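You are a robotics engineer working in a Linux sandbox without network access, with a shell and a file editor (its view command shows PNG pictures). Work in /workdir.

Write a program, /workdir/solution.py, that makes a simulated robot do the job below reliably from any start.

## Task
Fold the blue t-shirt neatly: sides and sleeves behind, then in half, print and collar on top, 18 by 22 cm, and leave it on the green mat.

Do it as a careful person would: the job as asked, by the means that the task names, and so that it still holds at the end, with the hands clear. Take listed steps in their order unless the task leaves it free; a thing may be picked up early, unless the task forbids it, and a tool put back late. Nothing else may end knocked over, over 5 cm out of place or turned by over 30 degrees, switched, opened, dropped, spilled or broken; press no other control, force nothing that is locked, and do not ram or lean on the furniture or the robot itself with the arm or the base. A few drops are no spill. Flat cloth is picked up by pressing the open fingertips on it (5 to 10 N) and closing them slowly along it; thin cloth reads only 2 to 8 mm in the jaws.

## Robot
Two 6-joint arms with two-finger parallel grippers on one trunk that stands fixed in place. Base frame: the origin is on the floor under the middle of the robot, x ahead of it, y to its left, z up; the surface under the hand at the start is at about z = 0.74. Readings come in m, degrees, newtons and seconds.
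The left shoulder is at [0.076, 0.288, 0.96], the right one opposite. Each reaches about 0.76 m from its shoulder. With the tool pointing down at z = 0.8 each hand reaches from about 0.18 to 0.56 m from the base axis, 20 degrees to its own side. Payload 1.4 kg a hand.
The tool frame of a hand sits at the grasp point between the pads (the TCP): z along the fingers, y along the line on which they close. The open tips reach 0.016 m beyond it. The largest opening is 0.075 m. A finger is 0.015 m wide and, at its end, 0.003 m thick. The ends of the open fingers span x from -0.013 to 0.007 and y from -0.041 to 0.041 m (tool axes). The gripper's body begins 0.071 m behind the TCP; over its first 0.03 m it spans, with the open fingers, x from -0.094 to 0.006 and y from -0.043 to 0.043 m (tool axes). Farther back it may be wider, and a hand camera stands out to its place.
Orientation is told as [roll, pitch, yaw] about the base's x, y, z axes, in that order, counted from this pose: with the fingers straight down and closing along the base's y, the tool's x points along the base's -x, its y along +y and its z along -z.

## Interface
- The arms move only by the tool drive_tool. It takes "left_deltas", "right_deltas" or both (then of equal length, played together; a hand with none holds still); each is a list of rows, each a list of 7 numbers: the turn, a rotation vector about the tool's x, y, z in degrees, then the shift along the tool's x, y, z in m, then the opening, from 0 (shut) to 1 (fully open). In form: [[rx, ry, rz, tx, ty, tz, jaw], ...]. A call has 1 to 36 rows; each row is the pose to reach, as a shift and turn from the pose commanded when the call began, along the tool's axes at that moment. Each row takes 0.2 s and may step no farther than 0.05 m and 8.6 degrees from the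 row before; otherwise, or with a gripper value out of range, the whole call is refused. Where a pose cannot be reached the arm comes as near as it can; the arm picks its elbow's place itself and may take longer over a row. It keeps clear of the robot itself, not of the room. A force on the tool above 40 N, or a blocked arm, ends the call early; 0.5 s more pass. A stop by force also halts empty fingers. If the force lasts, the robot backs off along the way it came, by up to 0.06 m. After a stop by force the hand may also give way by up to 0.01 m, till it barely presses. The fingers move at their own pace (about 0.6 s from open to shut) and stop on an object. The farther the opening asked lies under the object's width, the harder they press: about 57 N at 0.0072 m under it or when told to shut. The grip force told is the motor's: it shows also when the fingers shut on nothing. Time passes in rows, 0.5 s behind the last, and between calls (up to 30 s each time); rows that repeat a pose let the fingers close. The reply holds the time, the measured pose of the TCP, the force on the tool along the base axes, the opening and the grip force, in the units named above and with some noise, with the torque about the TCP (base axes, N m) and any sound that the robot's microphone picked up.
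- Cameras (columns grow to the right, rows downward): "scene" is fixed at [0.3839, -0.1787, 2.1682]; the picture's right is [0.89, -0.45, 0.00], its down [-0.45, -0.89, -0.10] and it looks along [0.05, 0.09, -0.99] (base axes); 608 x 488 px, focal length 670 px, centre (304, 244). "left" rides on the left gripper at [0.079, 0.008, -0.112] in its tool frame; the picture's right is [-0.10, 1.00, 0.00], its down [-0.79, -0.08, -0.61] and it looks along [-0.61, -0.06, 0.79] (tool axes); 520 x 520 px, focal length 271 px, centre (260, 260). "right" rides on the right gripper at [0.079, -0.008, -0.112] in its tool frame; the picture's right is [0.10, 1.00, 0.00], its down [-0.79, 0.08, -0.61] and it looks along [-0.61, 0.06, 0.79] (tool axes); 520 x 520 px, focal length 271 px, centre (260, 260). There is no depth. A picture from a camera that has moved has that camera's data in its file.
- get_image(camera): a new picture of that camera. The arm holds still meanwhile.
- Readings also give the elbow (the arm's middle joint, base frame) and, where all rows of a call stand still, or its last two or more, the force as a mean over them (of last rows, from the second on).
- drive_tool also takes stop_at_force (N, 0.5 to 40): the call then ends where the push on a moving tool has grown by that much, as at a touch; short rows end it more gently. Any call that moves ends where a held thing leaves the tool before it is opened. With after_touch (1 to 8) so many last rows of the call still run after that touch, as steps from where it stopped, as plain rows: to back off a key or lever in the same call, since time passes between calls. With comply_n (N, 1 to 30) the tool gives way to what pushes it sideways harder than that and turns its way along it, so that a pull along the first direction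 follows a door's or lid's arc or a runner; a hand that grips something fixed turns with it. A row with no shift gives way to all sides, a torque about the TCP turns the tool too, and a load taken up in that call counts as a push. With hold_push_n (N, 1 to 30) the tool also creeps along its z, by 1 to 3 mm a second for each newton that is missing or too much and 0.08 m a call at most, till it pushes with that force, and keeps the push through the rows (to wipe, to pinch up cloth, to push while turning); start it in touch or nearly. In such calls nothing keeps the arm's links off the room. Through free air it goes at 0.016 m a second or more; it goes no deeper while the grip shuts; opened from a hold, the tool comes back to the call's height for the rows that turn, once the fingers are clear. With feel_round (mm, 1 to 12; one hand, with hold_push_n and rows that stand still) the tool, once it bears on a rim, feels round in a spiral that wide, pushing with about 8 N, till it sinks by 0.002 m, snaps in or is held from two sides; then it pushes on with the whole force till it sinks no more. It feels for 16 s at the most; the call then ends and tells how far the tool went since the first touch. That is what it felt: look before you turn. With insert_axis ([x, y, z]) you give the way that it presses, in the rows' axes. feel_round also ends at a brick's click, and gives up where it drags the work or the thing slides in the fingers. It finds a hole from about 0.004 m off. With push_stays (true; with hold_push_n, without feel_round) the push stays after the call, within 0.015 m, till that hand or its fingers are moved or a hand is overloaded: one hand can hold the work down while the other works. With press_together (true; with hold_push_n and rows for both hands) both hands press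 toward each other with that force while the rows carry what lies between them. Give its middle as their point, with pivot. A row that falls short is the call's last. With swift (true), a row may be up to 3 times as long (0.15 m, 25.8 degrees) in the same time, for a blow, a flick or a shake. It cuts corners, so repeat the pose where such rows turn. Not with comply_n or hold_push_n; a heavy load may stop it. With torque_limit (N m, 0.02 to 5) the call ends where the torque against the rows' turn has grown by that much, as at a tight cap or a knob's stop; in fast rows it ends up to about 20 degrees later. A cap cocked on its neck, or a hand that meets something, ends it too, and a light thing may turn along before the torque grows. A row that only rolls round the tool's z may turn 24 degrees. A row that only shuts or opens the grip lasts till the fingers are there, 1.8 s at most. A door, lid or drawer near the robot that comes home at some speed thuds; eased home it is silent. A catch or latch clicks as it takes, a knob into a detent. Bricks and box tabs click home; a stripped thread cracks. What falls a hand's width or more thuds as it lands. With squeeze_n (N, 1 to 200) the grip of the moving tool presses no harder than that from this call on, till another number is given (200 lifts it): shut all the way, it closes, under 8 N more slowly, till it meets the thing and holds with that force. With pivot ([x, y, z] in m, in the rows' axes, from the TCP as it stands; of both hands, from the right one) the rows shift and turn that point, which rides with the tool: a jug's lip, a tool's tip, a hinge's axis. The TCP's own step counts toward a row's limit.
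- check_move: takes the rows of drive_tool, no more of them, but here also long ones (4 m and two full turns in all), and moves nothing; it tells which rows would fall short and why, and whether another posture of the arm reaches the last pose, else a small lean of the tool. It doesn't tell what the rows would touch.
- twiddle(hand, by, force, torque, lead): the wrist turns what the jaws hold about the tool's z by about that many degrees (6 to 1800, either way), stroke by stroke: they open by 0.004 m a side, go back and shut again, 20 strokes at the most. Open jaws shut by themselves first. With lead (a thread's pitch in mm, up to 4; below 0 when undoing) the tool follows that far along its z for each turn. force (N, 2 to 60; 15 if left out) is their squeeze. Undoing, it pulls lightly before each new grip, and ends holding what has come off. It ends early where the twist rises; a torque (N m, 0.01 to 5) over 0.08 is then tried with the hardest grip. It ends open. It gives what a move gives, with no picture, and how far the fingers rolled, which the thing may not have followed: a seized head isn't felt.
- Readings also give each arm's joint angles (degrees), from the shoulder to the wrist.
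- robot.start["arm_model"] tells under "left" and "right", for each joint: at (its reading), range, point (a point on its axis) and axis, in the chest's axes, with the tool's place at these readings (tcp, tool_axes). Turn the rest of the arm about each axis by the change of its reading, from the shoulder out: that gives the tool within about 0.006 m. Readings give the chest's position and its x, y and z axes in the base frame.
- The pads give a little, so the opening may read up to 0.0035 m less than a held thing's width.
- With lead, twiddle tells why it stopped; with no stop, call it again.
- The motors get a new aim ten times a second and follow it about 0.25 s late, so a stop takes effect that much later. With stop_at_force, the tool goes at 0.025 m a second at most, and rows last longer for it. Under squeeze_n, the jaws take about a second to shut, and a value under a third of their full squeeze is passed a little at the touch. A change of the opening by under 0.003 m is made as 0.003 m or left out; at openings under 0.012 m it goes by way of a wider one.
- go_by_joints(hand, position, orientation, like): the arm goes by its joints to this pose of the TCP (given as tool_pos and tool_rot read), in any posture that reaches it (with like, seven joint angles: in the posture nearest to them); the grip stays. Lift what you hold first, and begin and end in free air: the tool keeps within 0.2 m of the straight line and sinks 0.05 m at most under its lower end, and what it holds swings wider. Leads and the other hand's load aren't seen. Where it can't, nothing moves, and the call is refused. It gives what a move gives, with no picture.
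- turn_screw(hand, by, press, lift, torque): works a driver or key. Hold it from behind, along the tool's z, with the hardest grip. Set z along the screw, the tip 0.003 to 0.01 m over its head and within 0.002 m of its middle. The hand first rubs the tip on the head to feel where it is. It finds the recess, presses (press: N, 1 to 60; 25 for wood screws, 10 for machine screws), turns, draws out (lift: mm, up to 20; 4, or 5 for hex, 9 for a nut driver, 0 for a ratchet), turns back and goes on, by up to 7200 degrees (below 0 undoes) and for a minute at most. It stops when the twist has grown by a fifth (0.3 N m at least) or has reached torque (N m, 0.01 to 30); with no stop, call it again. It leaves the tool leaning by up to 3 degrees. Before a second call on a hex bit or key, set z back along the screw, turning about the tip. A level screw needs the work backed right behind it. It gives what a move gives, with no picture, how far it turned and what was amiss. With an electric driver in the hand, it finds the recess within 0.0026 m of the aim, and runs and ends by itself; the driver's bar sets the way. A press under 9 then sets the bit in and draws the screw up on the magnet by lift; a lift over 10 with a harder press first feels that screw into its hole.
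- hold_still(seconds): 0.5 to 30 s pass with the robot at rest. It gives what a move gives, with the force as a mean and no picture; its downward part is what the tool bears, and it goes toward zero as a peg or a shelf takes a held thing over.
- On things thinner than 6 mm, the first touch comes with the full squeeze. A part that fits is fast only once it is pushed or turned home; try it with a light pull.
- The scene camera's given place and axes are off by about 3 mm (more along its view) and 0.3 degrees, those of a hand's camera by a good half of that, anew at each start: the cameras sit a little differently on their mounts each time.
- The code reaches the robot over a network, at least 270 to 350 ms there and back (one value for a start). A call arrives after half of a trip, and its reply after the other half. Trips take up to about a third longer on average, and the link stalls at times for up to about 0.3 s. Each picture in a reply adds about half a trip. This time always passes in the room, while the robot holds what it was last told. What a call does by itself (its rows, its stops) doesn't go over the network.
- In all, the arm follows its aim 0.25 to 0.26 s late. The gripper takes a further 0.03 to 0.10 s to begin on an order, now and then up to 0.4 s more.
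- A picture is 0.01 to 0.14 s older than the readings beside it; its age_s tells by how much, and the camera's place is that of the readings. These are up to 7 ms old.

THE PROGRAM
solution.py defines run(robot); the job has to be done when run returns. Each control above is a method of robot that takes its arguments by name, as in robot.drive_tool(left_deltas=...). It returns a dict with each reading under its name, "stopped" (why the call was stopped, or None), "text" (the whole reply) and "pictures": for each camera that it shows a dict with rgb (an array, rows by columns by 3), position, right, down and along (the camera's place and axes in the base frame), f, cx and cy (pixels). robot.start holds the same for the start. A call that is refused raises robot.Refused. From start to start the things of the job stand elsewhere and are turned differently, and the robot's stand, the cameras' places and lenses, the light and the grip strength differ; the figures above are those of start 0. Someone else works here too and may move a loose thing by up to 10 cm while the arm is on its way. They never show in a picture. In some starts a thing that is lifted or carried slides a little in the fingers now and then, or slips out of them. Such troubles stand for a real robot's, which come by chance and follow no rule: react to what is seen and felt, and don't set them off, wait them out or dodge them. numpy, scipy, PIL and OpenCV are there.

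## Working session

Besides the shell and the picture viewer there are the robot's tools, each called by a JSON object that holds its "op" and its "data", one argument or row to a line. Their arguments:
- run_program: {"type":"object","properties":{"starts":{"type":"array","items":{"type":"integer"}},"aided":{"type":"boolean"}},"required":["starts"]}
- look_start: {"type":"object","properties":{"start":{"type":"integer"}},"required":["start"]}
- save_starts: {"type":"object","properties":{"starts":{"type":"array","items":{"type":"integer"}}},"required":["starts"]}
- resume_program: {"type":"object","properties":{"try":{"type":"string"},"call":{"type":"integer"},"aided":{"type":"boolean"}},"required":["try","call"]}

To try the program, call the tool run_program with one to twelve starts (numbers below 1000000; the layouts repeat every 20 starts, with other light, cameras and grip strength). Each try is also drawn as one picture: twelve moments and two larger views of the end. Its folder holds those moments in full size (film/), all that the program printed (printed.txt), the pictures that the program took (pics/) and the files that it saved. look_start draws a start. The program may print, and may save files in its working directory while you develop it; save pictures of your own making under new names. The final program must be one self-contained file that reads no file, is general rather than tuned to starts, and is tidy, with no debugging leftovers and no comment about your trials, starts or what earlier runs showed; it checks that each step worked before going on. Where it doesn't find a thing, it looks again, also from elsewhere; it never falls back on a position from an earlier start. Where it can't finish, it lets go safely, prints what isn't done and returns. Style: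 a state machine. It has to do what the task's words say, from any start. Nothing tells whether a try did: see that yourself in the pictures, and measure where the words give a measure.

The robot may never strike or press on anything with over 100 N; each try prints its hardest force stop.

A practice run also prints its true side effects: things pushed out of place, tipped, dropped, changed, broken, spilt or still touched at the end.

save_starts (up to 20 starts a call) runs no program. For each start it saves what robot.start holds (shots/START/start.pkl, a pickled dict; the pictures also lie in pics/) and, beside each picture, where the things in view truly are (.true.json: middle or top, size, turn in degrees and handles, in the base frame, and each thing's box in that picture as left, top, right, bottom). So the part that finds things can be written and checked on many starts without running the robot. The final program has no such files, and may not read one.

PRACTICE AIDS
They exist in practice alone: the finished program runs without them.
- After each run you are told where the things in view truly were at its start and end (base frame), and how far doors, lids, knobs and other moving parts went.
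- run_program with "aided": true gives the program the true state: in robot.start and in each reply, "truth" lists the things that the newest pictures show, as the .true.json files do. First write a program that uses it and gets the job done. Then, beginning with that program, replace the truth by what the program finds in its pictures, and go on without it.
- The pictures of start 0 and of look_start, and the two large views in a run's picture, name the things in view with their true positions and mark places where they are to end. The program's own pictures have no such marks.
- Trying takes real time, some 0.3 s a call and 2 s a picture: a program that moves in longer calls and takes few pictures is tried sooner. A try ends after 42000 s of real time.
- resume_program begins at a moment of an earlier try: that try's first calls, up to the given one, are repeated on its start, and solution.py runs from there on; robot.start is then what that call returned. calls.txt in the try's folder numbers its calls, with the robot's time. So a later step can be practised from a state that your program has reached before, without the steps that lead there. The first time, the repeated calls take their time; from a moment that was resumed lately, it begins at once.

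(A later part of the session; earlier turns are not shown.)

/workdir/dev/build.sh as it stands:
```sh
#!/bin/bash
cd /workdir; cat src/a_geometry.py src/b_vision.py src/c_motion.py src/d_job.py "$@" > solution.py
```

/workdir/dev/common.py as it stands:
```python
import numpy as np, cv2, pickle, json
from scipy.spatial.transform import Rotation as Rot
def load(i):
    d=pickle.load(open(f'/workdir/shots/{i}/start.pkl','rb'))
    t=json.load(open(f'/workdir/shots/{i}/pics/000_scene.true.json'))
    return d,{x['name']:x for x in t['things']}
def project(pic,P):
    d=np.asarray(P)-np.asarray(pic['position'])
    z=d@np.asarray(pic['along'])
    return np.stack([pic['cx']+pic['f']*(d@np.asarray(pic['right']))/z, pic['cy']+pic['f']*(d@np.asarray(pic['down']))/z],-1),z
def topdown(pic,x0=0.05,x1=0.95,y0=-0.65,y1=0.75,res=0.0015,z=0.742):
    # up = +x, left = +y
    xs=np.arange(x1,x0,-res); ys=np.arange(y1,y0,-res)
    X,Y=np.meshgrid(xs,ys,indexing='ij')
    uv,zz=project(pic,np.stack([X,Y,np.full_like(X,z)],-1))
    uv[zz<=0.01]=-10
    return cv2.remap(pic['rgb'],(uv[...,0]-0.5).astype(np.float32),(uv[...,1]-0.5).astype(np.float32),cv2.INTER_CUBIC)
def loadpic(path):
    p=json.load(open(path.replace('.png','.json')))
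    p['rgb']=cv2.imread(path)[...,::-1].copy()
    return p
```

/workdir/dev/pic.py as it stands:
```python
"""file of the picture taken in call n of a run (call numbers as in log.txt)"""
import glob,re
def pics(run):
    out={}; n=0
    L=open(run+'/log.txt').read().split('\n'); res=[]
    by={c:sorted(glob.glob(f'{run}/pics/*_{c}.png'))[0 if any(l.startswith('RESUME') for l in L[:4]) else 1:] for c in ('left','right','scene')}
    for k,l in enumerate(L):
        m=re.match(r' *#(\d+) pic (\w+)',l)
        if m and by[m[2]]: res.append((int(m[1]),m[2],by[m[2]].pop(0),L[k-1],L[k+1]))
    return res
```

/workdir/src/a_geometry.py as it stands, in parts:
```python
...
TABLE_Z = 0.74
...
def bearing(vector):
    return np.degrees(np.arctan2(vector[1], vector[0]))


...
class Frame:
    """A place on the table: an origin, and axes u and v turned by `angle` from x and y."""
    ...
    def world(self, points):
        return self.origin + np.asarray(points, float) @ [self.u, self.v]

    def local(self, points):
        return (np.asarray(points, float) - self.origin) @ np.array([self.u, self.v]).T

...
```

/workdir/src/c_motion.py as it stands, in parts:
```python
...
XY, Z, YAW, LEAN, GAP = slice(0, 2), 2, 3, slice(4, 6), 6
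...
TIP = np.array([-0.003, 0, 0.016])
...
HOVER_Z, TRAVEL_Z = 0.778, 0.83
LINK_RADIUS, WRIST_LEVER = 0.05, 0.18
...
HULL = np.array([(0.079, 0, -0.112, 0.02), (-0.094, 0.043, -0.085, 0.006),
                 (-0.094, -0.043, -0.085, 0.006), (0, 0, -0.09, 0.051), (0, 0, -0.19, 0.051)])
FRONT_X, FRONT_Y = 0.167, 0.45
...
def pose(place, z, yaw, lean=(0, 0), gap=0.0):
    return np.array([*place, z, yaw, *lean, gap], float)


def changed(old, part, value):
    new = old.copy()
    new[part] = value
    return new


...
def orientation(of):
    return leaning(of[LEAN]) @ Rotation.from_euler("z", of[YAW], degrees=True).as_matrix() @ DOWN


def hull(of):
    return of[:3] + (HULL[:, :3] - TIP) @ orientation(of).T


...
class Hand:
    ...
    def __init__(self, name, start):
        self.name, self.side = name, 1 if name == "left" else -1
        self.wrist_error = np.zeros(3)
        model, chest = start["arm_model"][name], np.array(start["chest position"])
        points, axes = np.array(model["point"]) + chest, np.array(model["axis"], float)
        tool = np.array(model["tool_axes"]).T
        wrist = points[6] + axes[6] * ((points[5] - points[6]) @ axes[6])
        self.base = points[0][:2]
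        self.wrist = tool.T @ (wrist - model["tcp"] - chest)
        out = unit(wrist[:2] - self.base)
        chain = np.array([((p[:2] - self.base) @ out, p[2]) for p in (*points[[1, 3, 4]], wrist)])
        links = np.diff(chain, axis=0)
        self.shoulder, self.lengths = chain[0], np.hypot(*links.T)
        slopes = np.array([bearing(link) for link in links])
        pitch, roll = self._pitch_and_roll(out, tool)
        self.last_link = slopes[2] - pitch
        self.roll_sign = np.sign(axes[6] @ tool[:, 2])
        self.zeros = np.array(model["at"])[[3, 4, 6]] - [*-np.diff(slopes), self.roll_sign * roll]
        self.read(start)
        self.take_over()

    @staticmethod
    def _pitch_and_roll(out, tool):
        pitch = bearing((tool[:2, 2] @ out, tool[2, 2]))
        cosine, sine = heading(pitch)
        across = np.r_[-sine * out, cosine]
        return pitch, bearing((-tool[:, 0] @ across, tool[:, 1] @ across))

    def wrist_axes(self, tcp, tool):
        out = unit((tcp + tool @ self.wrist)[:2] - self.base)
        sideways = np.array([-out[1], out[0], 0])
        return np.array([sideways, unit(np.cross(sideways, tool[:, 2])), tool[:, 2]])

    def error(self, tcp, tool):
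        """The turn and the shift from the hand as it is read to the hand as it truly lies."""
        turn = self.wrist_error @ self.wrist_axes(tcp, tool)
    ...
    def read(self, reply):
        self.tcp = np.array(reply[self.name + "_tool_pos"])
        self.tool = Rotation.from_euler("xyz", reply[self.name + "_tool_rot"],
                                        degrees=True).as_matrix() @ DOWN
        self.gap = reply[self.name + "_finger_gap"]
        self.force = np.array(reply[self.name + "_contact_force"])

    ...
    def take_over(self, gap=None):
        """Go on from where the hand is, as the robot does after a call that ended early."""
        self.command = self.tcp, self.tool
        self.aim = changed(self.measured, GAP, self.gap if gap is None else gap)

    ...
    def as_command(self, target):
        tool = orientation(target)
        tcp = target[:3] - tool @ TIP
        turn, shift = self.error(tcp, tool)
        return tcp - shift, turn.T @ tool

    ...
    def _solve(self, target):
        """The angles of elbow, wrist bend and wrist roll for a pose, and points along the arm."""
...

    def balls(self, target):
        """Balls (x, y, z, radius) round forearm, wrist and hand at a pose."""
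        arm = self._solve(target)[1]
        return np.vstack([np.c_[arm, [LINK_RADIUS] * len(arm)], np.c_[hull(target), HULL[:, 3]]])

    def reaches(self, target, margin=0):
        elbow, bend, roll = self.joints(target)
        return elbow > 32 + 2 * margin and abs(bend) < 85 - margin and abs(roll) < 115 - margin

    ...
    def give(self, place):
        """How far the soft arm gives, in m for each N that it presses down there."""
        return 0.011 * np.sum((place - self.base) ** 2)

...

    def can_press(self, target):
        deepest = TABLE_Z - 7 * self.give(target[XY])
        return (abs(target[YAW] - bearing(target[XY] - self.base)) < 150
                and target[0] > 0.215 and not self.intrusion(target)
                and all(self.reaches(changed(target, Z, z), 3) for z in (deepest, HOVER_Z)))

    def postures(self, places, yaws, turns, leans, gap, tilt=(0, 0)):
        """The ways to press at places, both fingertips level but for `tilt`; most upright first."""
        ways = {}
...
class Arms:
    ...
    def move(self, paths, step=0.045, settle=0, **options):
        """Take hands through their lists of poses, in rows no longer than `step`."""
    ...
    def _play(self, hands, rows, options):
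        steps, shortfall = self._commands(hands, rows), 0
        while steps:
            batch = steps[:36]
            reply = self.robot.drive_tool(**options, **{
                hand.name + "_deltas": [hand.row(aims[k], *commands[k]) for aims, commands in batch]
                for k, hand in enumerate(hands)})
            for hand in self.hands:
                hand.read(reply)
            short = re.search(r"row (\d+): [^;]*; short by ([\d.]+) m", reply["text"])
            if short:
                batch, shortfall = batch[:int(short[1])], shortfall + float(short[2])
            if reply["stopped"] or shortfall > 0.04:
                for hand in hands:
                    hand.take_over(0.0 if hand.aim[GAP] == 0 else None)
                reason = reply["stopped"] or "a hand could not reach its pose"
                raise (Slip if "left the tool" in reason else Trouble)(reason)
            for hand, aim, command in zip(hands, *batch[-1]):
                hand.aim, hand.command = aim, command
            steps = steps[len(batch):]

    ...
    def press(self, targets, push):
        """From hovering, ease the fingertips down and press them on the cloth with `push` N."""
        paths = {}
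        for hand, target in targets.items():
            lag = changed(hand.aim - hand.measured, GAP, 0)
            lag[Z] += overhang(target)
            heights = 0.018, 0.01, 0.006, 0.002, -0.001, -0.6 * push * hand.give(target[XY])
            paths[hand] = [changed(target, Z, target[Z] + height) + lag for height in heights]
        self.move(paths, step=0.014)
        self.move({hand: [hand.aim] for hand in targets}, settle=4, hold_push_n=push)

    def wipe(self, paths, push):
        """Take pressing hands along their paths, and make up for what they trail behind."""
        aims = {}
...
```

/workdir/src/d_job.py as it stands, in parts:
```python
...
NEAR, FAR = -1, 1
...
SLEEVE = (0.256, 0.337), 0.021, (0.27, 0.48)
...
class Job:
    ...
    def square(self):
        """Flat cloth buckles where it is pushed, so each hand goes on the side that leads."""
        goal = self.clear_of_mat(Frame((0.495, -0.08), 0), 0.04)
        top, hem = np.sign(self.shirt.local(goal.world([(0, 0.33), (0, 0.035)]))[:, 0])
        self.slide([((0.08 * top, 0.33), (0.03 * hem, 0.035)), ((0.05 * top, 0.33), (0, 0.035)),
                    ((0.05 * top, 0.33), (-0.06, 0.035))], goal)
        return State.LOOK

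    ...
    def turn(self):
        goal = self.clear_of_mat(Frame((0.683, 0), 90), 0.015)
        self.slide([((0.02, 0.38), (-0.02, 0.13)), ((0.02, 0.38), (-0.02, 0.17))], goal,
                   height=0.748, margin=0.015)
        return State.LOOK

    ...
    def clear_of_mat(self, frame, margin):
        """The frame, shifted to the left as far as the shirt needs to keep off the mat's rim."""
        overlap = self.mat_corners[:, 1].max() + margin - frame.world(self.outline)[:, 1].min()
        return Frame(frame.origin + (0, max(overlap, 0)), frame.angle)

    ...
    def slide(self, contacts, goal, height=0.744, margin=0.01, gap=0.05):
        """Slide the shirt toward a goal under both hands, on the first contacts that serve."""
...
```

```bash
cd /workdir && cat dev/fake3.py dev/summ.py dev/stages.py; ls runs; ls runs/018*
```

```text
"""kinematic stand-in with drawn scene pictures"""
import sys,os,numpy as np,cv2,time
sys.path.insert(0,'/workdir/dev')
from common import load,project
from fake2 import Fake
os.chdir('/tmp'); ns={}; exec(open('/workdir/solution.py').read(),ns); globals().update({k:v for k,v in ns.items() if k[0]!='_' and k!='print'})
W={}
class F(Fake):
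    def get_image(s,camera):
        r=Fake.get_image(s,camera)
        if camera=='scene':
            p=r['pictures']['scene']; im=p['rgb'].copy()
            for poly,col in ((W['mat'],(90,160,90)),(W['f'].world(W['o']),(60,100,160))):
                uv,_=project(p,np.c_[poly,np.full(len(poly),0.743)]); cv2.fillPoly(im,[np.round((uv-0.5)*16).astype(np.int32)],col,cv2.LINE_AA,4)
            p['rgb']=im
        return r
def hook(name,fn): ns['_hook'](Job,name,fn)
def slid(s,r,*a,**k): W['f']=s.shirt
def side(s,r,side,c): W['c'][side]=c; W['o']=with_creases(W['c'])
def half(s,r): W['f']=Frame(W['f'].world((0,0.11)),W['f'].angle); W['o']=rectangle(0.18,0.22)
def mat(s,r): W['f']=Frame(s.mat.origin,90)
hook('slide',slid); hook('fold_side',side); hook('fold_half',half); hook('to_mat',mat)
L=[]
ns['LOG']=lambda *a:L.append(a)
for i in sys.argv[1:]:
    L.clear(); t0=time.time()
    i,*off=i.split(':'); d,t=load(int(i)); m=t['green mat']; c=np.array(t['blue t-shirt']['own_corners'])[:,:2]; hem=(c[0]+c[1])/2
    W.update(mat=Frame(m['top'][:2],0).world(rectangle(0.32,0.28)),f=Frame(hem+(eval(off[0]) if off else 0),bearing(np.array(t['blue t-shirt']['neck'][:2])-hem)-90),o=SHIRT,c={})
    f=F(int(i)); ns['_print']=lambda *a:None; ns['run'](f)
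    print(i,off,'T',round(f.t),'cpu',round(time.time()-t0),' '.join(a[-1] for a in L if a[0]=='LOOK'),[a[1] for a in L if a[0]=='PRINT' and 'print does' not in a[1] and 'measures' not in a[1]],[a[1] for a in L if a[0]=='cal'])
    if os.environ.get('V'):
        for a in L:
            if a[0]=='SLIDE': print('   S',*[np.round(p[[0,1,3,4,5]]*[100,100,1,1,1]).astype(int) for p in a[1:]])
            if a[0]=='  TOOK': print('   T',a[1],np.round(a[-1][[0,1,3,4,5]]*[100,100,1,1,1]).astype(int))
import sys,re
for r in sys.argv[1:]:
    out=[]; cr=''
    for l in open(r+'/log.txt'):
        w=l.split()
        if l.startswith('LOOK'):
            st=w[-1].replace('FOLD_','')
            out.append(f"| {st}"+(f" a{float(w[2]):.0f}" if st in('HALF','TO_MAT','CHECK') else '')+(f" {w[12]}" if w[12]!='None' else '')); cr=w[4]+w[6]
        elif 'TOOK' in l: out.append(f"{w[1][0]}{float(w[5])*1000:.0f}/{float(w[7])*1000:.1f}")
        elif l.startswith('PRINT') and 'measures' not in l: out.append('!'+l[6:70].strip())
        elif 'left the tool' in l: out.append('(slip)')
    print(r[-3:],cr.replace('0.','.'),' '.join(out).replace('[0.','[.').replace(',0.',',.'))
"""one row a try: the scene picture of each LOOK from the given state on, cropped round the cloth"""
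import sys,glob,re; sys.path.insert(0,'/workdir/dev')
from common import *
from pic import pics
def looks(run):
    out=[]
    for c,cam,f,prev,nxt in pics(run):
        if cam=='scene' and nxt.startswith('LOOK'):
            o=eval(nxt.split()[1]); a=float(nxt.split()[2]); st=nxt.split()[-1]; pk='size None' not in nxt
            mid=np.array(o)+(0 if pk else 0.22*np.array([-np.sin(np.radians(a)),np.cos(np.radians(a))]))
            out.append((c,st,f,mid,pk))
    return out
def tile(l,name,half=0.26,px=230):
    c,st,f,mid,pk=l
    im=topdown(loadpic(f),mid[0]-half,mid[0]+half,mid[1]-half,mid[1]+half,2*half/px,0.747)[:px,:px].copy()
    cv2.putText(im,f'{name} #{c} {st}',(3,12),0,0.42,(255,255,0)); return im
if __name__=='__main__':
    out,first,n,px=sys.argv[1],sys.argv[2],int(sys.argv[3]),int(sys.argv[4]); per=int(sys.argv[5]); rows=[]
    for r in sys.argv[6:]:
        L=looks(r); k=next((i for i,l in enumerate(L) if l[1]==first),max(0,len(L)-n))
        t=[tile(l,r.split('start')[-1],0.17 if l[4] else 0.26,px) for l in L[k:k+n]]
        t+=[np.zeros((px,px,3),np.uint8)]*(n-len(t)); rows.append(np.hstack(t))
    while len(rows)%per: rows.append(rows[0]*0)
    cv2.imwrite(out,np.vstack([np.hstack(rows[k:k+per]) for k in range(0,len(rows),per)])[...,::-1])
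002_start19
003_start0
003_start1
003_start3
003_start6
004_start14
005_start0
005_start1
005_start14
005_start17
005_start3
005_start6
006_start0
006_start1
006_start14
006_start16
006_start17
006_start2
006_start3
006_start4
006_start6
006_start7
007_start0
007_start1
007_start14
007_start16
007_start17
007_start2
007_start3
007_start4
007_start6
007_start7
008_start7
009_start100
009_start101
009_start102
009_start104
009_start105
009_start108
009_start111
009_start113
009_start116
009_start117
010_start111
011_start113
012_start100
013_start111
014_start111
015_start111
016_start123
016_start126
016_start127
016_start129
016_start130
016_start132
016_start134
016_start135
016_start138
016_start139
017_start140
017_start141
017_start142
017_start144
017_start145
017_start148
017_start151
017_start153
017_start156
017_start157
018_start162
018_start163
018_start165
018_start166
018_start170
018_start172
018_start173
018_start174
018_start175
018_start177
018_start179
018_start185
runs/018_start162:
calls.txt
film
film.png
log.txt
pics
printed.txt
solution.py

runs/018_start163:
calls.txt
film
film.png
log.txt
pics
printed.txt
solution.py

runs/018_start165:
calls.txt
film
film.png
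log.txt
pics
printed.txt
solution.py

runs/018_start166:
calls.txt
film
film.png
log.txt
pics
printed.txt
solution.py

runs/018_start170:
calls.txt
film
film.png
log.txt
pics
printed.txt
solution.py

runs/018_start172:
calls.txt
film
film.png
log.txt
pics
printed.txt
solution.py

runs/018_start173:
calls.txt
film
film.png
log.txt
pics
printed.txt
solution.py

runs/018_start174:
calls.txt
film
film.png
log.txt
pics
printed.txt
solution.py

runs/018_start175:
calls.txt
film
film.png
log.txt
pics
printed.txt
solution.py

runs/018_start177:
calls.txt
film
film.png
log.txt
pics
printed.txt
solution.py

runs/018_start179:
calls.txt
film
film.png
log.txt
pics
printed.txt
solution.py

runs/018_start185:
calls.txt
film
film.png
log.txt
pics
printed.txt
solution.py
```

```bash
cd /workdir && python dev/summ.py runs/018* && cut -c1-330 runs/018_start172/log.txt | head -90
```

```text
162 [.086,.088][.084,.089] | SQUARE | NEAR l24/1.6 r21/1.6 | DRAW_IN | FAR l22/2.2 r25/2.4 | TURN | HALF a97 l33/3.2 r28/1.6 r31/4.3 | TO_MAT a84 [.196,.219] r40/6.5 | CHECK a95 [.188,.227]
163 [.09,.088][.082,.084] | NEAR l21/1.8 r24/2.2 | DRAW_IN | FAR l23/2.2 r23/2.3 | TURN | HALF a90 l34/3.2 r34/3.1 | TO_MAT a90 [.178,.21] r36/7.6 | CHECK a99 [.179,.212]
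165 [.088,.08][.085,.1] | SQUARE | NEAR l20/2.2 r22/2.2 | DRAW_IN | FAR l21/2.0 r22/0.0 r27/2.6 | TURN | HALF a89 l32/3.1 r32/3.5 | TO_MAT a89 [.184,.212] r30/4.6 | CHECK a96 [.189,.212]
166 [.089,.084][.084,.094] | NEAR l22/2.1 r26/2.3 | DRAW_IN | FAR l18/1.8 r24/2.3 | TURN | HALF a94 l31/2.6 r33/3.1 | TO_MAT a94 [.186,.212] r34/6.0 | CHECK a95 [.184,.214]
170 [.09,.092][.08,.098] | NEAR l24/1.8 r22/2.1 | DRAW_IN | FAR l25/2.1 r28/2.7 | TURN | HALF a94 l34/3.6 r30/3.6 | TO_MAT a90 [.19,.216] r43/5.7 | CHECK a93 [.193,.216]
172 [.3,.3][.3,.3] | NEAR !While trying to fold the near side and sleeve behind: a hand cou | NEAR !While trying to fold the near side and sleeve behind: a hand cou | NEAR !While trying to fold the near side and sleeve behind: a hand cou | NEAR !While trying to fold the near side and sleeve behind: a hand cou | NEAR !While trying to fold the near side and sleeve behind: a hand cou | NEAR !While trying to fold the near side and sleeve behind: a hand cou | NEAR !Gave up trying to fold the near side and sleeve behind. !Not done: fold the near side and sleeve behind; fold the far sid
173 [.076,.086][.101,.092] | SQUARE | NEAR l19/1.8 r18/0.0 r25/1.8 | DRAW_IN | FAR l19/1.8 r23/2.1 | TURN | HALF a94 l31/2.4 r34/3.8 | TO_MAT a97 [.183,.211] r33/7.3 | CHECK a99 [.198,.21]
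174 [.087,.08][.085,.095] | SQUARE | NEAR l20/2.0 r22/2.0 | DRAW_IN | FAR l25/2.0 r21/2.0 | TURN | HALF a89 l36/3.2 r31/4.1 | TO_MAT a90 [.178,.214] r33/4.9 | CHECK a95 [.185,.214]
175 [.085,.094][.103,.077] | NEAR l22/2.7 r30/2.7 | DRAW_IN | FAR l21/2.3 r25/2.3 | TURN | HALF a86 l31/3.0 r31/5.3 | TO_MAT a78 [.197,.213] r32/3.4 !While trying to lay the folded shirt on the mat: the fingers did | TO_MAT a77 [.198,.215] r36/4.6 | TO_MAT a84 [.196,.218] r36/5.3 | CHECK a80 [.194,.221]
177 [.079,.092][.086,.089] | SQUARE | NEAR l21/1.8 r18/1.8 | DRAW_IN | FAR l21/2.1 r30/3.1 | TURN | HALF a96 l31/3.1 r27/3.1 | TO_MAT a96 [.192,.212] r39/5.2 | CHECK a96 [.184,.212]
179 [.085,.085][.09,.095] | SQUARE | NEAR l22/1.9 r24/3.0 | DRAW_IN | FAR l23/2.2 r22/2.2 | TURN | HALF a91 l32/3.0 r35/3.0 | TO_MAT a90 [.184,.216] r33/6.3 | CHECK a93 [.186,.22]
185 [.096,.09][.08,.093] | SQUARE | NEAR l24/2.2 r22/1.9 | DRAW_IN | FAR l21/1.9 r25/2.2 | TURN | HALF a89 l33/3.2 r31/3.5 | TO_MAT a93 [.183,.218] r32/3.5 !While trying to lay the folded shirt on the mat: the fingers did | TO_MAT a96 [.183,.221] r37/5.1 | CHECK a97 [.193,.221]
cal True [2.193,-1.757,0.344]
cal True [-4.029,1.275,-0.365]
   #1 t=3.7 rows=13 l:[0.1988,0.5257,0.9774][-1.1,-2.4,45.7] F[-0.7,-1.6,-2.3] g0.04 r:[0.1985,-0.5265,0.9772][1.8,3.2,-45.6] F[-2.1,6.8,-2.9] g0.04 
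   #2 pic scene
LOOK [0.433,0.062] -6.035 near [0.3,0.3] far [0.3,0.3] in 1 out 0.001987 size None mat [0.503,-0.249] -> FOLD_NEAR
   #3 t=9.7 rows=23 l:[0.2202,0.4201,0.8025][-7.0,-10.0,106.6] F[0.2,0.3,2.0] g0.0339 r:[0.2778,0.0968,0.8017][-1.0,2.4,83.0] F[-2.0,-4.5,2.8] g0.0371  left hand out of reach, approached as far as the arm can: row 22 (row 22: the arm would meet the robot's body; short by 0.005 m and 0.0 degrees)
   #4 t=10.8 rows=1 l:[0.2201,0.4198,0.8023][-6.9,-10.0,106.6] F[-0.5,0.9,2.0] g0.0339 r:[0.2768,0.0971,0.8017][-1.0,2.4,83.2] F[0.1,-0.2,1.9] g0.0371 
   #5 pic scene
   #6 pic left
  seen left [-0.013,0.007]
   #7 pic right
  seen right [-0.,-0.021]
   #8 t=13.4 rows=8 l:[0.22,0.4196,0.8022][-6.9,-10.0,106.6] F[-0.8,0.5,1.3] g0.0339 r:[0.2712,0.0858,0.7819][-0.4,4.0,83.5] F[-0.4,-0.5,-0.2] g0.0371  left hand out of reach, approached as far as the arm can: row 1 (row 1: the arm would meet the robot's body; short by 0.008 m and 0.0 degrees)
   #9 t=14.5 rows=7 l:[0.2198,0.4197,0.8024][-6.9,-9.9,106.6] F[0.3,0.8,1.9] g0.0339 r:[0.2696,0.0765,0.7703][-0.2,4.8,83.9] F[5.1,10.5,-2.7] g0.0371  left hand out of reach, approached as far as the arm can: row 1 (row 1: the arm would meet the robot's body; short by 0.009 m and 0.0 degrees)
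   #10 t=15.6 rows=6 l:[0.2198,0.4197,0.8023][-6.9,-9.9,106.6] F[-0.7,0.9,2.1] g0.0339 r:[0.2661,0.0686,0.763][-0.3,4.7,84.0] F[4.1,11.3,-2.0] g0.0371  left hand out of reach, approached as far as the arm can: row 1 (row 1: the arm would meet the robot's body; short by 0.009 m and 0.0 degrees)
   #11 t=16.7 rows=5 l:[0.2197,0.4196,0.8023][-6.9,-9.9,106.6] F[-0.4,0.6,1.9] g0.0339 r:[0.2663,0.0696,0.7603][-0.4,4.4,84.0] F[-3.6,-5.2,0.4] g0.0371  left hand out of reach, approached as far as the arm can: row 1 (row 1: the arm would meet the robot's body; short by 0.009 m and 0.0 degrees)
   #12 t=17.7 rows=4 l:[0.2197,0.4196,0.8022][-6.8,-9.9,106.6] F[-1.1,0.8,2.2] g0.0339 r:[0.2665,0.0704,0.7598][-0.5,4.2,84.0] F[-2.8,-6.0,1.7] g0.0371  left hand out of reach, approached as far as the arm can: row 1 (row 1: the arm would meet the robot's body; short by 0.004 m and 0.0 degrees)
   #13 t=18.7 rows=3 l:[0.2196,0.4195,0.8022][-6.8,-9.9,106.6] F[-0.4,0.1,2.5] g0.0339 r:[0.2679,0.0721,0.7593][-0.7,3.7,83.9] F[-1.3,-1.6,2.2] g0.0371  left hand out of reach, approached as far as the arm can: row 1 (row 1: the arm would meet the robot's body; short by 0.004 m and 0.0 degrees)
PRINT While trying to fold the near side and sleeve behind: a hand could not reach its pose. Looking again.
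   #14 t=24.6 rows=25 l:[0.1963,0.525,0.9731][-0.7,-2.0,46.1] F[-4.4,-6.6,-4.2] g0.04 r:[0.1985,-0.5285,0.9728][1.2,3.1,-45.3] F[-2.1,4.9,-3.0] g0.04 
   #15 pic scene
LOOK [0.433,0.062] -6.05 near [0.3,0.3] far [0.3,0.3] in 1 out 0.001627 size None mat [0.503,-0.249] -> FOLD_NEAR
   #16 t=30.7 rows=23 l:[0.2189,0.4187,0.8029][-6.3,-9.9,106.9] F[-0.6,0.7,2.3] g0.0339 r:[0.2747,0.0947,0.7942][-1.3,2.8,83.2] F[3.5,5.0,0.9] g0.0371  left hand out of reach, approached as far as the arm can: row 22 (row 22: the arm would meet the robot's body; short by 0.009 m and 0.0 degrees)
   #17 t=31.7 rows=1 l:[0.2188,0.4187,0.8028][-6.2,-9.9,106.8] F[-1.3,0.6,2.8] g0.0339 r:[0.2749,0.0943,0.7935][-1.3,2.9,83.2] F[1.4,0.2,2.0] g0.0371 
   #18 pic scene
   #19 pic left
  seen left [-0.013,0.007]
   #20 pic right
  seen right [-0.,-0.02]
   #21 t=34.3 rows=7 l:[0.2187,0.4185,0.8027][-6.2,-9.9,106.8] F[-1.6,0.7,2.2] g0.0339 r:[0.2699,0.0783,0.7721][-0.4,5.1,83.9] F[1.9,3.9,-1.9] g0.0371  left hand out of reach, approached as far as the arm can: row 1 (row 1: the arm would meet the robot's body; short by 0.012 m and 0.0 degrees)
   #22 t=35.3 rows=6 l:[0.2187,0.4184,0.8027][-6.2,-9.9,106.8] F[-0.9,0.3,2.5] g0.0339 r:[0.267,0.0702,0.7643][-0.3,5.3,84.3] F[2.8,5.9,-2.3] g0.0371  left hand out of reach, approached as far as the arm can: row 1 (row 1: the arm would meet the robot's body; short by 0.014 m and 0.0 degrees)
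   #23 t=36.3 rows=5 l:[0.2186,0.4184,0.8026][-6.2,-9.9,106.8] F[-1.2,0.3,1.7] g0.0339 r:[0.267,0.0701,0.7601][-0.5,5.0,84.3] F[3.6,10.9,-0.4] g0.0371  left hand out of reach, approached as far as the arm can: row 1 (row 1: the arm would meet the robot's body; short by 0.008 m and 0.0 degrees)
   #24 t=37.4 rows=4 l:[0.2186,0.4183,0.8026][-6.2,-9.9,106.8] F[-0.9,0.3,1.6] g0.0339 r:[0.2668,0.0701,0.7598][-0.5,5.0,84.3] F[3.9,7.5,0.4] g0.0371  left hand out of reach, approached as far as the arm can: row 1 (row 1: the arm would meet the robot's body; short by 0.005 m and 0.0 degrees)
   #25 t=38.4 rows=3 l:[0.2185,0.4183,0.8026][-6.2,-9.9,106.8] F[-1.4,0.6,1.8] g0.0339 r:[0.2668,0.0699,0.7594][-0.4,5.0,84.3] F[1.9,6.4,3.9] g0.0371  left hand out of reach, approached as far as the arm can: row 1 (row 1: the arm would meet the robot's body; short by 0.004 m and 0.0 degrees)
PRINT While trying to fold the near side and sleeve behind: a hand could not reach its pose. Looking again.
   #26 t=44.2 rows=25 l:[0.1998,0.5231,0.9722][-0.6,-1.9,46.2] F[-2.5,-5.6,-3.5] g0.04 r:[0.2023,-0.5296,0.9633][2.4,3.8,-45.5] F[-1.7,5.9,-3.3] g0.04 
   #27 pic scene
LOOK [0.433,0.062] -6.059 near [0.3,0.3] far [0.3,0.3] in 1 out 0.00128 size None mat [0.503,-0.249] -> FOLD_NEAR
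   #28 t=50.2 rows=23 l:[0.2191,0.4187,0.8038][-6.0,-9.9,106.9] F[0.3,0.8,2.8] g0.0339 r:[0.2815,0.0961,0.7951][-1.4,1.6,83.2] F[0.6,1.2,1.9] g0.0371  left hand out of reach, approached as far as the arm can: row 22 (row 22: the arm would meet the robot's body; short by 0.011 m and 0.0 degrees)
   #29 t=51.3 rows=1 l:[0.2191,0.4186,0.8038][-6.0,-9.9,106.8] F[-0.2,0.3,2.2] g0.0339 r:[0.2813,0.0961,0.7951][-1.4,1.6,83.2] F[-0.3,0.6,1.5] g0.0371 
   #30 pic scene
   #31 pic left
  seen left [-0.013,0.007]
   #32 pic right
  seen right [-0.001,-0.02]
   #33 t=53.9 rows=8 l:[0.2185,0.4182,0.8024][-5.9,-9.9,106.9] F[0.2,0.2,2.0] g0.0339 r:[0.2748,0.0832,0.7788][-0.6,3.7,83.2] F[4.5,8.4,-0.3] g0.0371  left hand out of reach, approached as far as the arm can: row 1 (row 1: the arm would meet the robot's body; short by 0.007 m and 0.0 degrees)
   #34 t=54.9 rows=7 l:[0.2184,0.4181,0.8024][-5.9,-9.9,106.9] F[0.7,0.4,1.8] g0.0339 r:[0.271,0.0741,0.7673][-0.3,4.9,83.6] F[-2.6,-5.1,-0.2] g0.0371  left hand out of reach, approached as far as the arm can: row 1 (row 1: the arm would meet the robot's body; short by 0.009 m and 0.0 degrees)
   #35 t=55.9 rows=6 l:[0.2184,0.4181,0.8023][-5.9,-9.9,106.8] F[-0.7,0.3,2.2] g0.0339 r:[0.2683,0.0678,0.762][-0.2,5.1,83.6] F[4.5,7.8,-2.7] g0.0371  left hand out of reach, approached as far as the arm can: row 1 (row 1: the arm would meet the robot's body; short by 0.009 m and 0.0 degrees)
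   #36 t=56.9 rows=5 l:[0.2183,0.418,0.8023][-5.9,-9.8,106.8] F[0.1,0.3,1.7] g0.0339 r:[0.2696,0.0678,0.7595][-0.4,4.8,83.5] F[0.7,1.1,1.7] g0.0371  left hand out of reach, approached as far as the arm can: row 1 (row 1: the arm would meet the robot's body; short by 0.009 m and 0.0 degrees)
   #37 t=57.9 rows=4 l:[0.2183,0.418,0.8022][-5.8,-9.8,106.8] F[0.5,0.5,1.8] g0.0339 r:[0.2691,0.0688,0.7596][-0.4,4.7,83.6] F[1.6,1.9,2.2] g0.0371  left hand out of reach, approached as far as the arm can: row 1 (row 1: the arm would meet the robot's body; short by 0.004 m and 0.0 degrees)
   #38 t=58.9 rows=3 l:[0.2182,0.4179,0.8022][-5.8,-9.8,106.8] F[0.6,1.2,1.0] g0.0339 r:[0.269,0.0689,0.7594][-0.4,4.7,83.6] F[0.5,1.9,2.9] g0.0371  left hand out of reach, approached as far as the arm can: row 1 (row 1: the arm would meet the robot's body; short by 0.004 m and 0.0 degrees)
PRINT While trying to fold the near side and sleeve behind: a hand could not reach its pose. Looking again.
   #39 t=64.8 rows=25 l:[0.1962,0.5268,0.9733][-0.5,-2.3,45.9] F[-2.2,-5.5,-2.6] g0.04 r:[0.2043,-0.5246,0.9664][2.3,3.1,-45.1] F[0.9,1.4,-1.5] g0.04 
   #40 pic scene
LOOK [0.433,0.062] -6.042 near [0.3,0.3] far [0.3,0.3] in 1 out 0.00162 size None mat [0.503,-0.249] -> FOLD_NEAR
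   #41 t=70.8 rows=23 l:[0.2185,0.4177,0.8039][-6.2,-10.3,107.1] F[-1.6,-1.2,2.3] g0.0339 r:[0.275,0.096,0.7939][-1.5,1.8,83.4] F[2.9,4.8,1.1] g0.0371  left hand out of reach, approached as far as the arm can: row 22 (row 22: the arm would meet the robot's body; short by 0.006 m and 0.0 degrees)
   #42 t=71.8 rows=1 l:[0.2181,0.417,0.8037][-6.2,-10.3,107.0] F[-0.9,0.5,2.7] g0.0339 r:[0.2749,0.0959,0.7936][-1.5,1.9,83.4] F[-0.1,0.6,2.0] g0.0371 
   #43 pic scene
   #44 pic left
  seen left [-0.013,0.007]
   #45 pic right
  seen right [-0.001,-0.02]
   #46 t=74.3 rows=8 l:[0.218,0.4169,0.8036][-6.1,-10.3,107.0] F[-0.7,1.8,2.7] g0.0339 r:[0.2724,0.087,0.7835][-0.9,3.3,84.0] F[1.8,3.9,1.2] g0.0371  left hand out of reach, approached as far as the arm can: row 1 (row 1: the arm would meet the robot's body; short by 0.01 m and 0.0 degrees)
   #47 t=75.3 rows=7 l:[0.2179,0.4168,0.8036][-6.1,-10.3,107.0] F[-0.4,0.5,2.6] g0.0339 r:[0.269,0.0768,0.771][-0.4,4.7,84.1] F[3.2,6.1,-1.2] g0.0371  left hand out of reach, approached as far as the arm can: row 1 (row 1: the arm would meet the robot's body; short by 0.009 m and 0.0 degrees)
   #48 t=76.3 rows=6 l:[0.2179,0.4168,0.8035][-6.1,-10.3,107.0] F[-1.3,0.4,2.4] g0.0339 r:[0.2669,0.0712,0.7647][-0.3,5.3,84.2] F[2.7,8.9,-1.4] g0.0371  left hand out of reach, approached as far as the arm can: row 1 (row 1: the arm would meet the robot's body; short by 0.01 m and 0.0 degrees)
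   #49 t=77.4 rows=5 l:[0.2178,0.4167,0.8035][-6.1,-10.3,107.0] F[-0.3,1.8,2.1] g0.0339 r:[0.2672,0.0718,0.76][-0.5,4.8,84.2] F[1.2,4.5,0.4] g0.0371  left hand out of reach, approached as far as the arm can: row 1 (row 1: the arm would meet the robot's body; short by 0.008 m and 0.0 degrees)
   #50 t=78.5 rows=4 l:[0.2178,0.4166,0.8035][-6.1,-10.3,107.0] F[-1.0,-0.1,2.7] g0.0339 r:[0.2673,0.0715,0.7592][-0.5,4.8,84.2] F[-0.5,1.7,2.3] g0.0371  left hand out of reach, approached as far as the arm can: row 1 (row 1: the arm would meet the robot's body; short by 0.005 m and 0.0 degrees)
PRINT While trying to fold the near side and sleeve behind: a hand could not reach its pose. Looking again.
   #51 t=84.5 rows=25 l:[0.1963,0.525,0.9693][-0.9,-2.1,46.0] F[-2.1,-4.6,-3.2] g0.04 r:[0.204,-0.5275,0.9692][2.0,3.3,-45.4] F[-1.8,2.7,-2.0] g0.04 
   #52 pic scene
LOOK [0.433,0.062] -6.053 near [0.3,0.3] far [0.3,0.3] in 1 out 0.001291 size None mat [0.503,-0.249] -> FOLD_NEAR
   #53 t=90.5 rows=23 l:[0.2212,0.4171,0.803][-6.3,-9.8,106.8] F[-0.8,0.8,3.2] g0.0339 r:[0.2769,0.0961,0.8021][-1.3,2.0,82.9] F[0.0,-1.2,2.0] g0.0371  left hand out of reach, approached as far as the arm can: row 22 (row 22: the arm would meet the robot's body; short by 0.01 m and 0.0 degrees)
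   #54 t=91.5 rows=1 l:[0.2212,0.417,0.8029][-6.3,-9.8,106.8] F[-0.5,0.5,3.1] g0.0339 r:[0.2769,0.096,0.8021][-1.3,2.1,82.9] F[0.4,0.5,2.6] g0.0371 
   #55 pic scene
   #56 pic left
  seen left [-0.013,0.006]
   #57 pic right
  seen right [-0.001,-0.02]
   #58 t=94.2 rows=8 l:[0.221,0.4168,0.8028][-6.3,-9.8,106.8] F[-0.5,1.1,3.2] g0.0339 r:[0.2734,0.0854,0.7842][-0.8,3.5,83.6] F[0.8,0.7,-0.1] g0.0371  left hand out of reach, approached as far as the arm can: row 1 (row 1: the arm would meet the robot's body; short by 0.009 m and 0.0 degrees)
   #59 t=95.2 rows=7 l:[0.221,0.4167,0.8028][-6.3,-9.8,106.8] F[-0.8,0.4,3.0] g0.0339 r:[0.2707,0.0781,0.7725][-0.5,4.4,84.1] F[1.4,3.5,-0.3] g0.0371  left hand out of reach, approached as far as the arm can: row 1 (row 1: the arm would meet the robot's body; short by 0.009 m and 0.0 degrees)
   #60 t=96.3 rows=6 l:[0.2209,0.4167,0.8027][-6.3,-9.8,106.8] F[-1.4,0.8,3.5] g0.0339 r:[0.2687,0.0707,0.7612][-0.4,4.8,84.0] F[5.2,11.2,-2.6] g0.0371  left hand out of reach, approached as far as the arm can: row 1 (row 1: the arm would meet the robot's body; short by 0.009 m and 0.0 degrees)
   #61 t=97.3 rows=5 l:[0.2209,0.4166,0.8027][-6.2,-9.8,106.8] F[-0.8,0.8,2.1] g0.0339 r:[0.2696,0.0728,0.7596][-0.6,4.4,84.0] F[1.5,4.1,0.7] g0.0371  left hand out of reach, approached as far as the arm can: row 1 (row 1: the arm would meet the robot's body; short by 0.007 m and 0.0 degrees)
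   #62 t=98.3 rows=4 l:[0.2208,0.4166,0.8026][-6.2,-9.8,106.8] F[-0.9,0.8,2.1] g0.0339 r:[0.2687,0.0734,0.7593][-0.6,4.3,84.1] F[-1.1,-0.1,1.9] g0.0371  left hand out of reach, approached as far as the arm can: row 1 (row 1: the arm would meet the robot's body; short by 0.005 m and 0.0 degrees)
   #63 t=99.4 rows=3 l:[0.2209,0.4167,0.8027][-6.2,-9.8,106.8] F[-0.9,0.5,2.0] g0.0339 r:[0.2692,0.0731,0.759][-0.6,4.3,84.1] F[-3.5,-5.2,4.3] g0.0371  left hand out of reach, approached as far as the arm can: row 1 (row 1: the arm would meet the robot's body; short by 0.004 m and 0.0 degrees)
PRINT While trying to fold the near side and sleeve behind: a hand could not reach its pose. Looking again.
   #64 t=105.2 rows=25 l:[0.1967,0.5255,0.9706][-0.7,-2.1,45.8] F[-4.8,-7.4,-4.8] g0.04 r:[0.2052,-0.5285,0.9709][1.8,3.2,-45.1] F[-1.8,3.7,-1.9] g0.04 
   #65 pic scene
LOOK [0.433,0.062] -6.02 near [0.3,0.3] far [0.3,0.3] in 1 out 0.001627 size None mat [0.503,-0.249] -> FOLD_NEAR
   #66 t=111.2 rows=23 l:[0.2194,0.418,0.8035][-6.2,-10.1,107.0] F[-1.5,1.0,2.9] g0.0339 r:[0.2778,0.0955,0.7934][-1.4,2.1,83.3] F[3.6,5.8,1.5] g0.0371  left hand out of reach, approached as far as the arm can: row 22 (row 22: the arm would meet the robot's body; short by 0.011 m and 0.0 degrees)
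   #67 t=112.2 rows=1 l:[0.2193,0.4179,0.8034][-6.2,-10.1,107.0] F[0.0,0.5,2.7] g0.0339 r:[0.2777,0.0952,0.7929][-1.4,2.2,83.3] F[1.0,1.6,1.8] g0.0371 
```

```bash
cd /workdir && cp -r src /tmp/src_018 && python - <<'E'
import re
p='src/c_motion.py'; s=open(p).read()
s=s.replace('''        self.wrist_error = np.zeros(3)
        model,''','''        self.wrist_error, self.shortfalls = np.zeros(3), 0
        model,''')
s=s.replace('''    @staticmethod
    def intrusion(target):
        """How far the hand would stand into the robot's front."""
        balls = hull(target)
        ahead = abs(balls[:, 1]) - HULL[:, 3] < FRONT_Y
        return np.max((FRONT_X + HULL[:, 3] - balls[:, 0]) * ahead, initial=0)
''','''    def intrusion(self, target, margin=0.0):
        """How far the hand, as the robot reads it, would stand into the robot's front."""
        tcp, tool = self.as_command(target)
        (x, y, _), radius = (tcp + HULL[:, :3] @ tool.T).T, HULL[:, 3] + margin
        return np.max((FRONT_X + radius - x) * (abs(y) - radius < FRONT_Y), initial=0)
''')
s=s.replace('''    def can_press(self, target):
        deepest = TABLE_Z - 7 * self.give(target[XY])
        return (abs(target[YAW] - bearing(target[XY] - self.base)) < 150
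                and target[0] > 0.215 and not self.intrusion(target)
                and all(self.reaches(changed(target, Z, z), 3) for z in (deepest, HOVER_Z)))
''','''    def can_press(self, target):
        """Whether the arm can press at a pose; each time it has fallen short, it asks more room."""
        deepest, caution = TABLE_Z - 7 * self.give(target[XY]), 1 + self.shortfalls
        return (abs(target[YAW] - bearing(target[XY] - self.base)) < 150
                and target[0] > 0.215 and not self.intrusion(target, 0.01 * caution)
                and all(self.reaches(changed(target, Z, z), 3 * caution)
                        for z in (deepest, HOVER_Z)))
''')
s=s.replace('''                    hand.take_over(0.0 if hand.aim[GAP] == 0 else None)
''','''                    hand.take_over(0.0 if hand.aim[GAP] == 0 else None)
                    hand.shortfalls += f"{hand.name} hand out of reach" in reply["text"]
''')
open(p,'w').write(s)
p='src/d_job.py'; s=open(p).read()
s=s.replace('''        goal = self.clear_of_mat(Frame((0.495, -0.08), 0), 0.04)
        top, hem = np.sign(self.shirt.local(goal.world([(0, 0.33), (0, 0.035)]))[:, 0])
        self.slide([((0.08 * top, 0.33), (0.03 * hem, 0.035)), ((0.05 * top, 0.33), (0, 0.035)),
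                    ((0.05 * top, 0.33), (-0.06, 0.035))], goal)
''','''        angle, y = np.clip(self.shirt.angle, -10, 3), self.shirt.origin[1]
        sleeve = Frame((0, 0), angle).world(np.multiply(SLEEVE[0], (NEAR, 1)))
        origin = 0.245 - sleeve[0], np.clip(-0.08, y - 0.05, y + 0.05)
        goal = self.clear_of_mat(Frame(origin, angle), 0.04)
        top, hem = np.sign(self.shirt.local(goal.world([(0, 0.33), (0, 0.06)]))[:, 0])
        self.slide([((0.08 * top, 0.33), (0.01 * hem, 0.06)), ((0.05 * top, 0.33), (0, 0.045)),
                    ((0.05 * top, 0.33), (-0.06, 0.045))], goal)
''')
s=s.replace('''        self.slide([((0.02, 0.38), (-0.02, 0.13)), ((0.02, 0.38), (-0.02, 0.17))], goal,
                   height=0.748, margin=0.015)
''','''        low = np.clip(0.13 + 0.7 * goal.origin[1], 0.13, 0.17)
        self.slide([((0.02, 0.38), (-0.02, v)) for v in (low, low + 0.03)], goal,
                   height=0.748, margin=0.015)
''')
open(p,'w').write(s)
E
grep -n "shortfalls" src/*.py; grep -n "hull(" src/*.py
```

```text
src/c_motion.py:72:        self.wrist_error, self.shortfalls = np.zeros(3), 0
src/c_motion.py:215:        deepest, caution = TABLE_Z - 7 * self.give(target[XY]), 1 + self.shortfalls
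src/c_motion.py:287:                    hand.shortfalls += f"{hand.name} hand out of reach" in reply["text"]
src/c_motion.py:44:def hull(of):
src/c_motion.py:178:        return np.vstack([np.c_[arm, [LINK_RADIUS] * len(arm)], np.c_[hull(target), HULL[:, 3]]])
```

```bash
cd /workdir && python - <<'E'
p='src/c_motion.py'; s=open(p).read()
s=s.replace('''        self.move({hand: [hand.aim] for hand in targets}, settle=4, hold_push_n=push)
''','''        self.move({hand: [hand.aim] for hand in targets}, settle=4, hold_push_n=push)
        for hand in targets:
            hand.shortfalls = 0
''')
s=s.replace('''def hull(of):
    return of[:3] + (HULL[:, :3] - TIP) @ orientation(of).T


''','')
s=s.replace('''    def balls(self, target):
        """Balls (x, y, z, radius) round forearm, wrist and hand at a pose."""
        arm = self._solve(target)[1]
        return np.vstack([np.c_[arm, [LINK_RADIUS] * len(arm)], np.c_[hull(target), HULL[:, 3]]])
''','''    def balls(self, target):
        """Balls (x, y, z, radius) round forearm, wrist and hand at a pose."""
        arm = self._solve(target)[1]
        hull = target[:3] + (HULL[:, :3] - TIP) @ orientation(target).T
        return np.vstack([np.c_[arm, [LINK_RADIUS] * len(arm)], np.c_[hull, HULL[:, 3]]])
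''')
open(p,'w').write(s)
E
dev/build.sh dev/devlog.py dev/hooks.py && nproc && (for g in "0 1 2 3 4" "5 6 7 8 9" "10 11 12 13 14" "15 16 17 18 19"; do V=1 python dev/fake3.py $g > /tmp/f_${g// /_}.txt 2>&1 & done; wait); cat /tmp/f_0_*.txt /tmp/f_5_*.txt /tmp/f_10_*.txt /tmp/f_15_*.txt | grep -v '^   '
```

```text
2
0 [] T 170 cpu 11 FOLD_NEAR DRAW_IN FOLD_FAR TURN FOLD_HALF TO_MAT CHECK [] [True, True]
1 [] T 166 cpu 9 FOLD_NEAR DRAW_IN FOLD_FAR TURN FOLD_HALF TO_MAT CHECK [] [True, True]
2 [] T 216 cpu 14 SQUARE FOLD_NEAR DRAW_IN FOLD_FAR TURN TURN FOLD_HALF TO_MAT CHECK [] [True, True]
3 [] T 174 cpu 10 FOLD_NEAR DRAW_IN FOLD_FAR TURN FOLD_HALF TO_MAT CHECK [] [True, True]
4 [] T 171 cpu 7 FOLD_NEAR DRAW_IN FOLD_FAR TURN FOLD_HALF TO_MAT CHECK [] [True, True]
5 [] T 196 cpu 10 SQUARE FOLD_NEAR DRAW_IN FOLD_FAR TURN FOLD_HALF TO_MAT CHECK [] [True, True]
6 [] T 173 cpu 10 FOLD_NEAR DRAW_IN FOLD_FAR TURN FOLD_HALF TO_MAT CHECK [] [True, True]
7 [] T 170 cpu 10 FOLD_NEAR DRAW_IN FOLD_FAR TURN FOLD_HALF TO_MAT CHECK [] [True, True]
8 [] T 176 cpu 10 FOLD_NEAR DRAW_IN FOLD_FAR TURN FOLD_HALF TO_MAT CHECK [] [True, True]
9 [] T 171 cpu 9 FOLD_NEAR DRAW_IN FOLD_FAR TURN FOLD_HALF TO_MAT CHECK [] [True, True]
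10 [] T 172 cpu 11 FOLD_NEAR DRAW_IN FOLD_FAR TURN FOLD_HALF TO_MAT CHECK [] [True, True]
11 [] T 172 cpu 9 FOLD_NEAR DRAW_IN FOLD_FAR TURN FOLD_HALF TO_MAT CHECK [] [True, True]
12 [] T 192 cpu 11 SQUARE FOLD_NEAR DRAW_IN FOLD_FAR TURN FOLD_HALF TO_MAT CHECK [] [True, True]
13 [] T 194 cpu 9 SQUARE FOLD_NEAR DRAW_IN FOLD_FAR TURN FOLD_HALF TO_MAT CHECK [] [True, True]
14 [] T 193 cpu 10 SQUARE FOLD_NEAR DRAW_IN FOLD_FAR TURN FOLD_HALF TO_MAT CHECK [] [True, True]
15 [] T 176 cpu 10 FOLD_NEAR DRAW_IN FOLD_FAR TURN FOLD_HALF TO_MAT CHECK [] [True, True]
16 [] T 187 cpu 12 SQUARE FOLD_NEAR DRAW_IN FOLD_FAR TURN FOLD_HALF TO_MAT CHECK [] [True, True]
17 [] T 218 cpu 15 SQUARE FOLD_NEAR DRAW_IN FOLD_FAR TURN TURN FOLD_HALF TO_MAT CHECK [] [True, True]
18 [] T 170 cpu 9 FOLD_NEAR DRAW_IN FOLD_FAR TURN FOLD_HALF TO_MAT CHECK [] [True, True]
19 [] T 196 cpu 8 SQUARE FOLD_NEAR DRAW_IN FOLD_FAR TURN FOLD_HALF TO_MAT CHECK [] [True, True]
```

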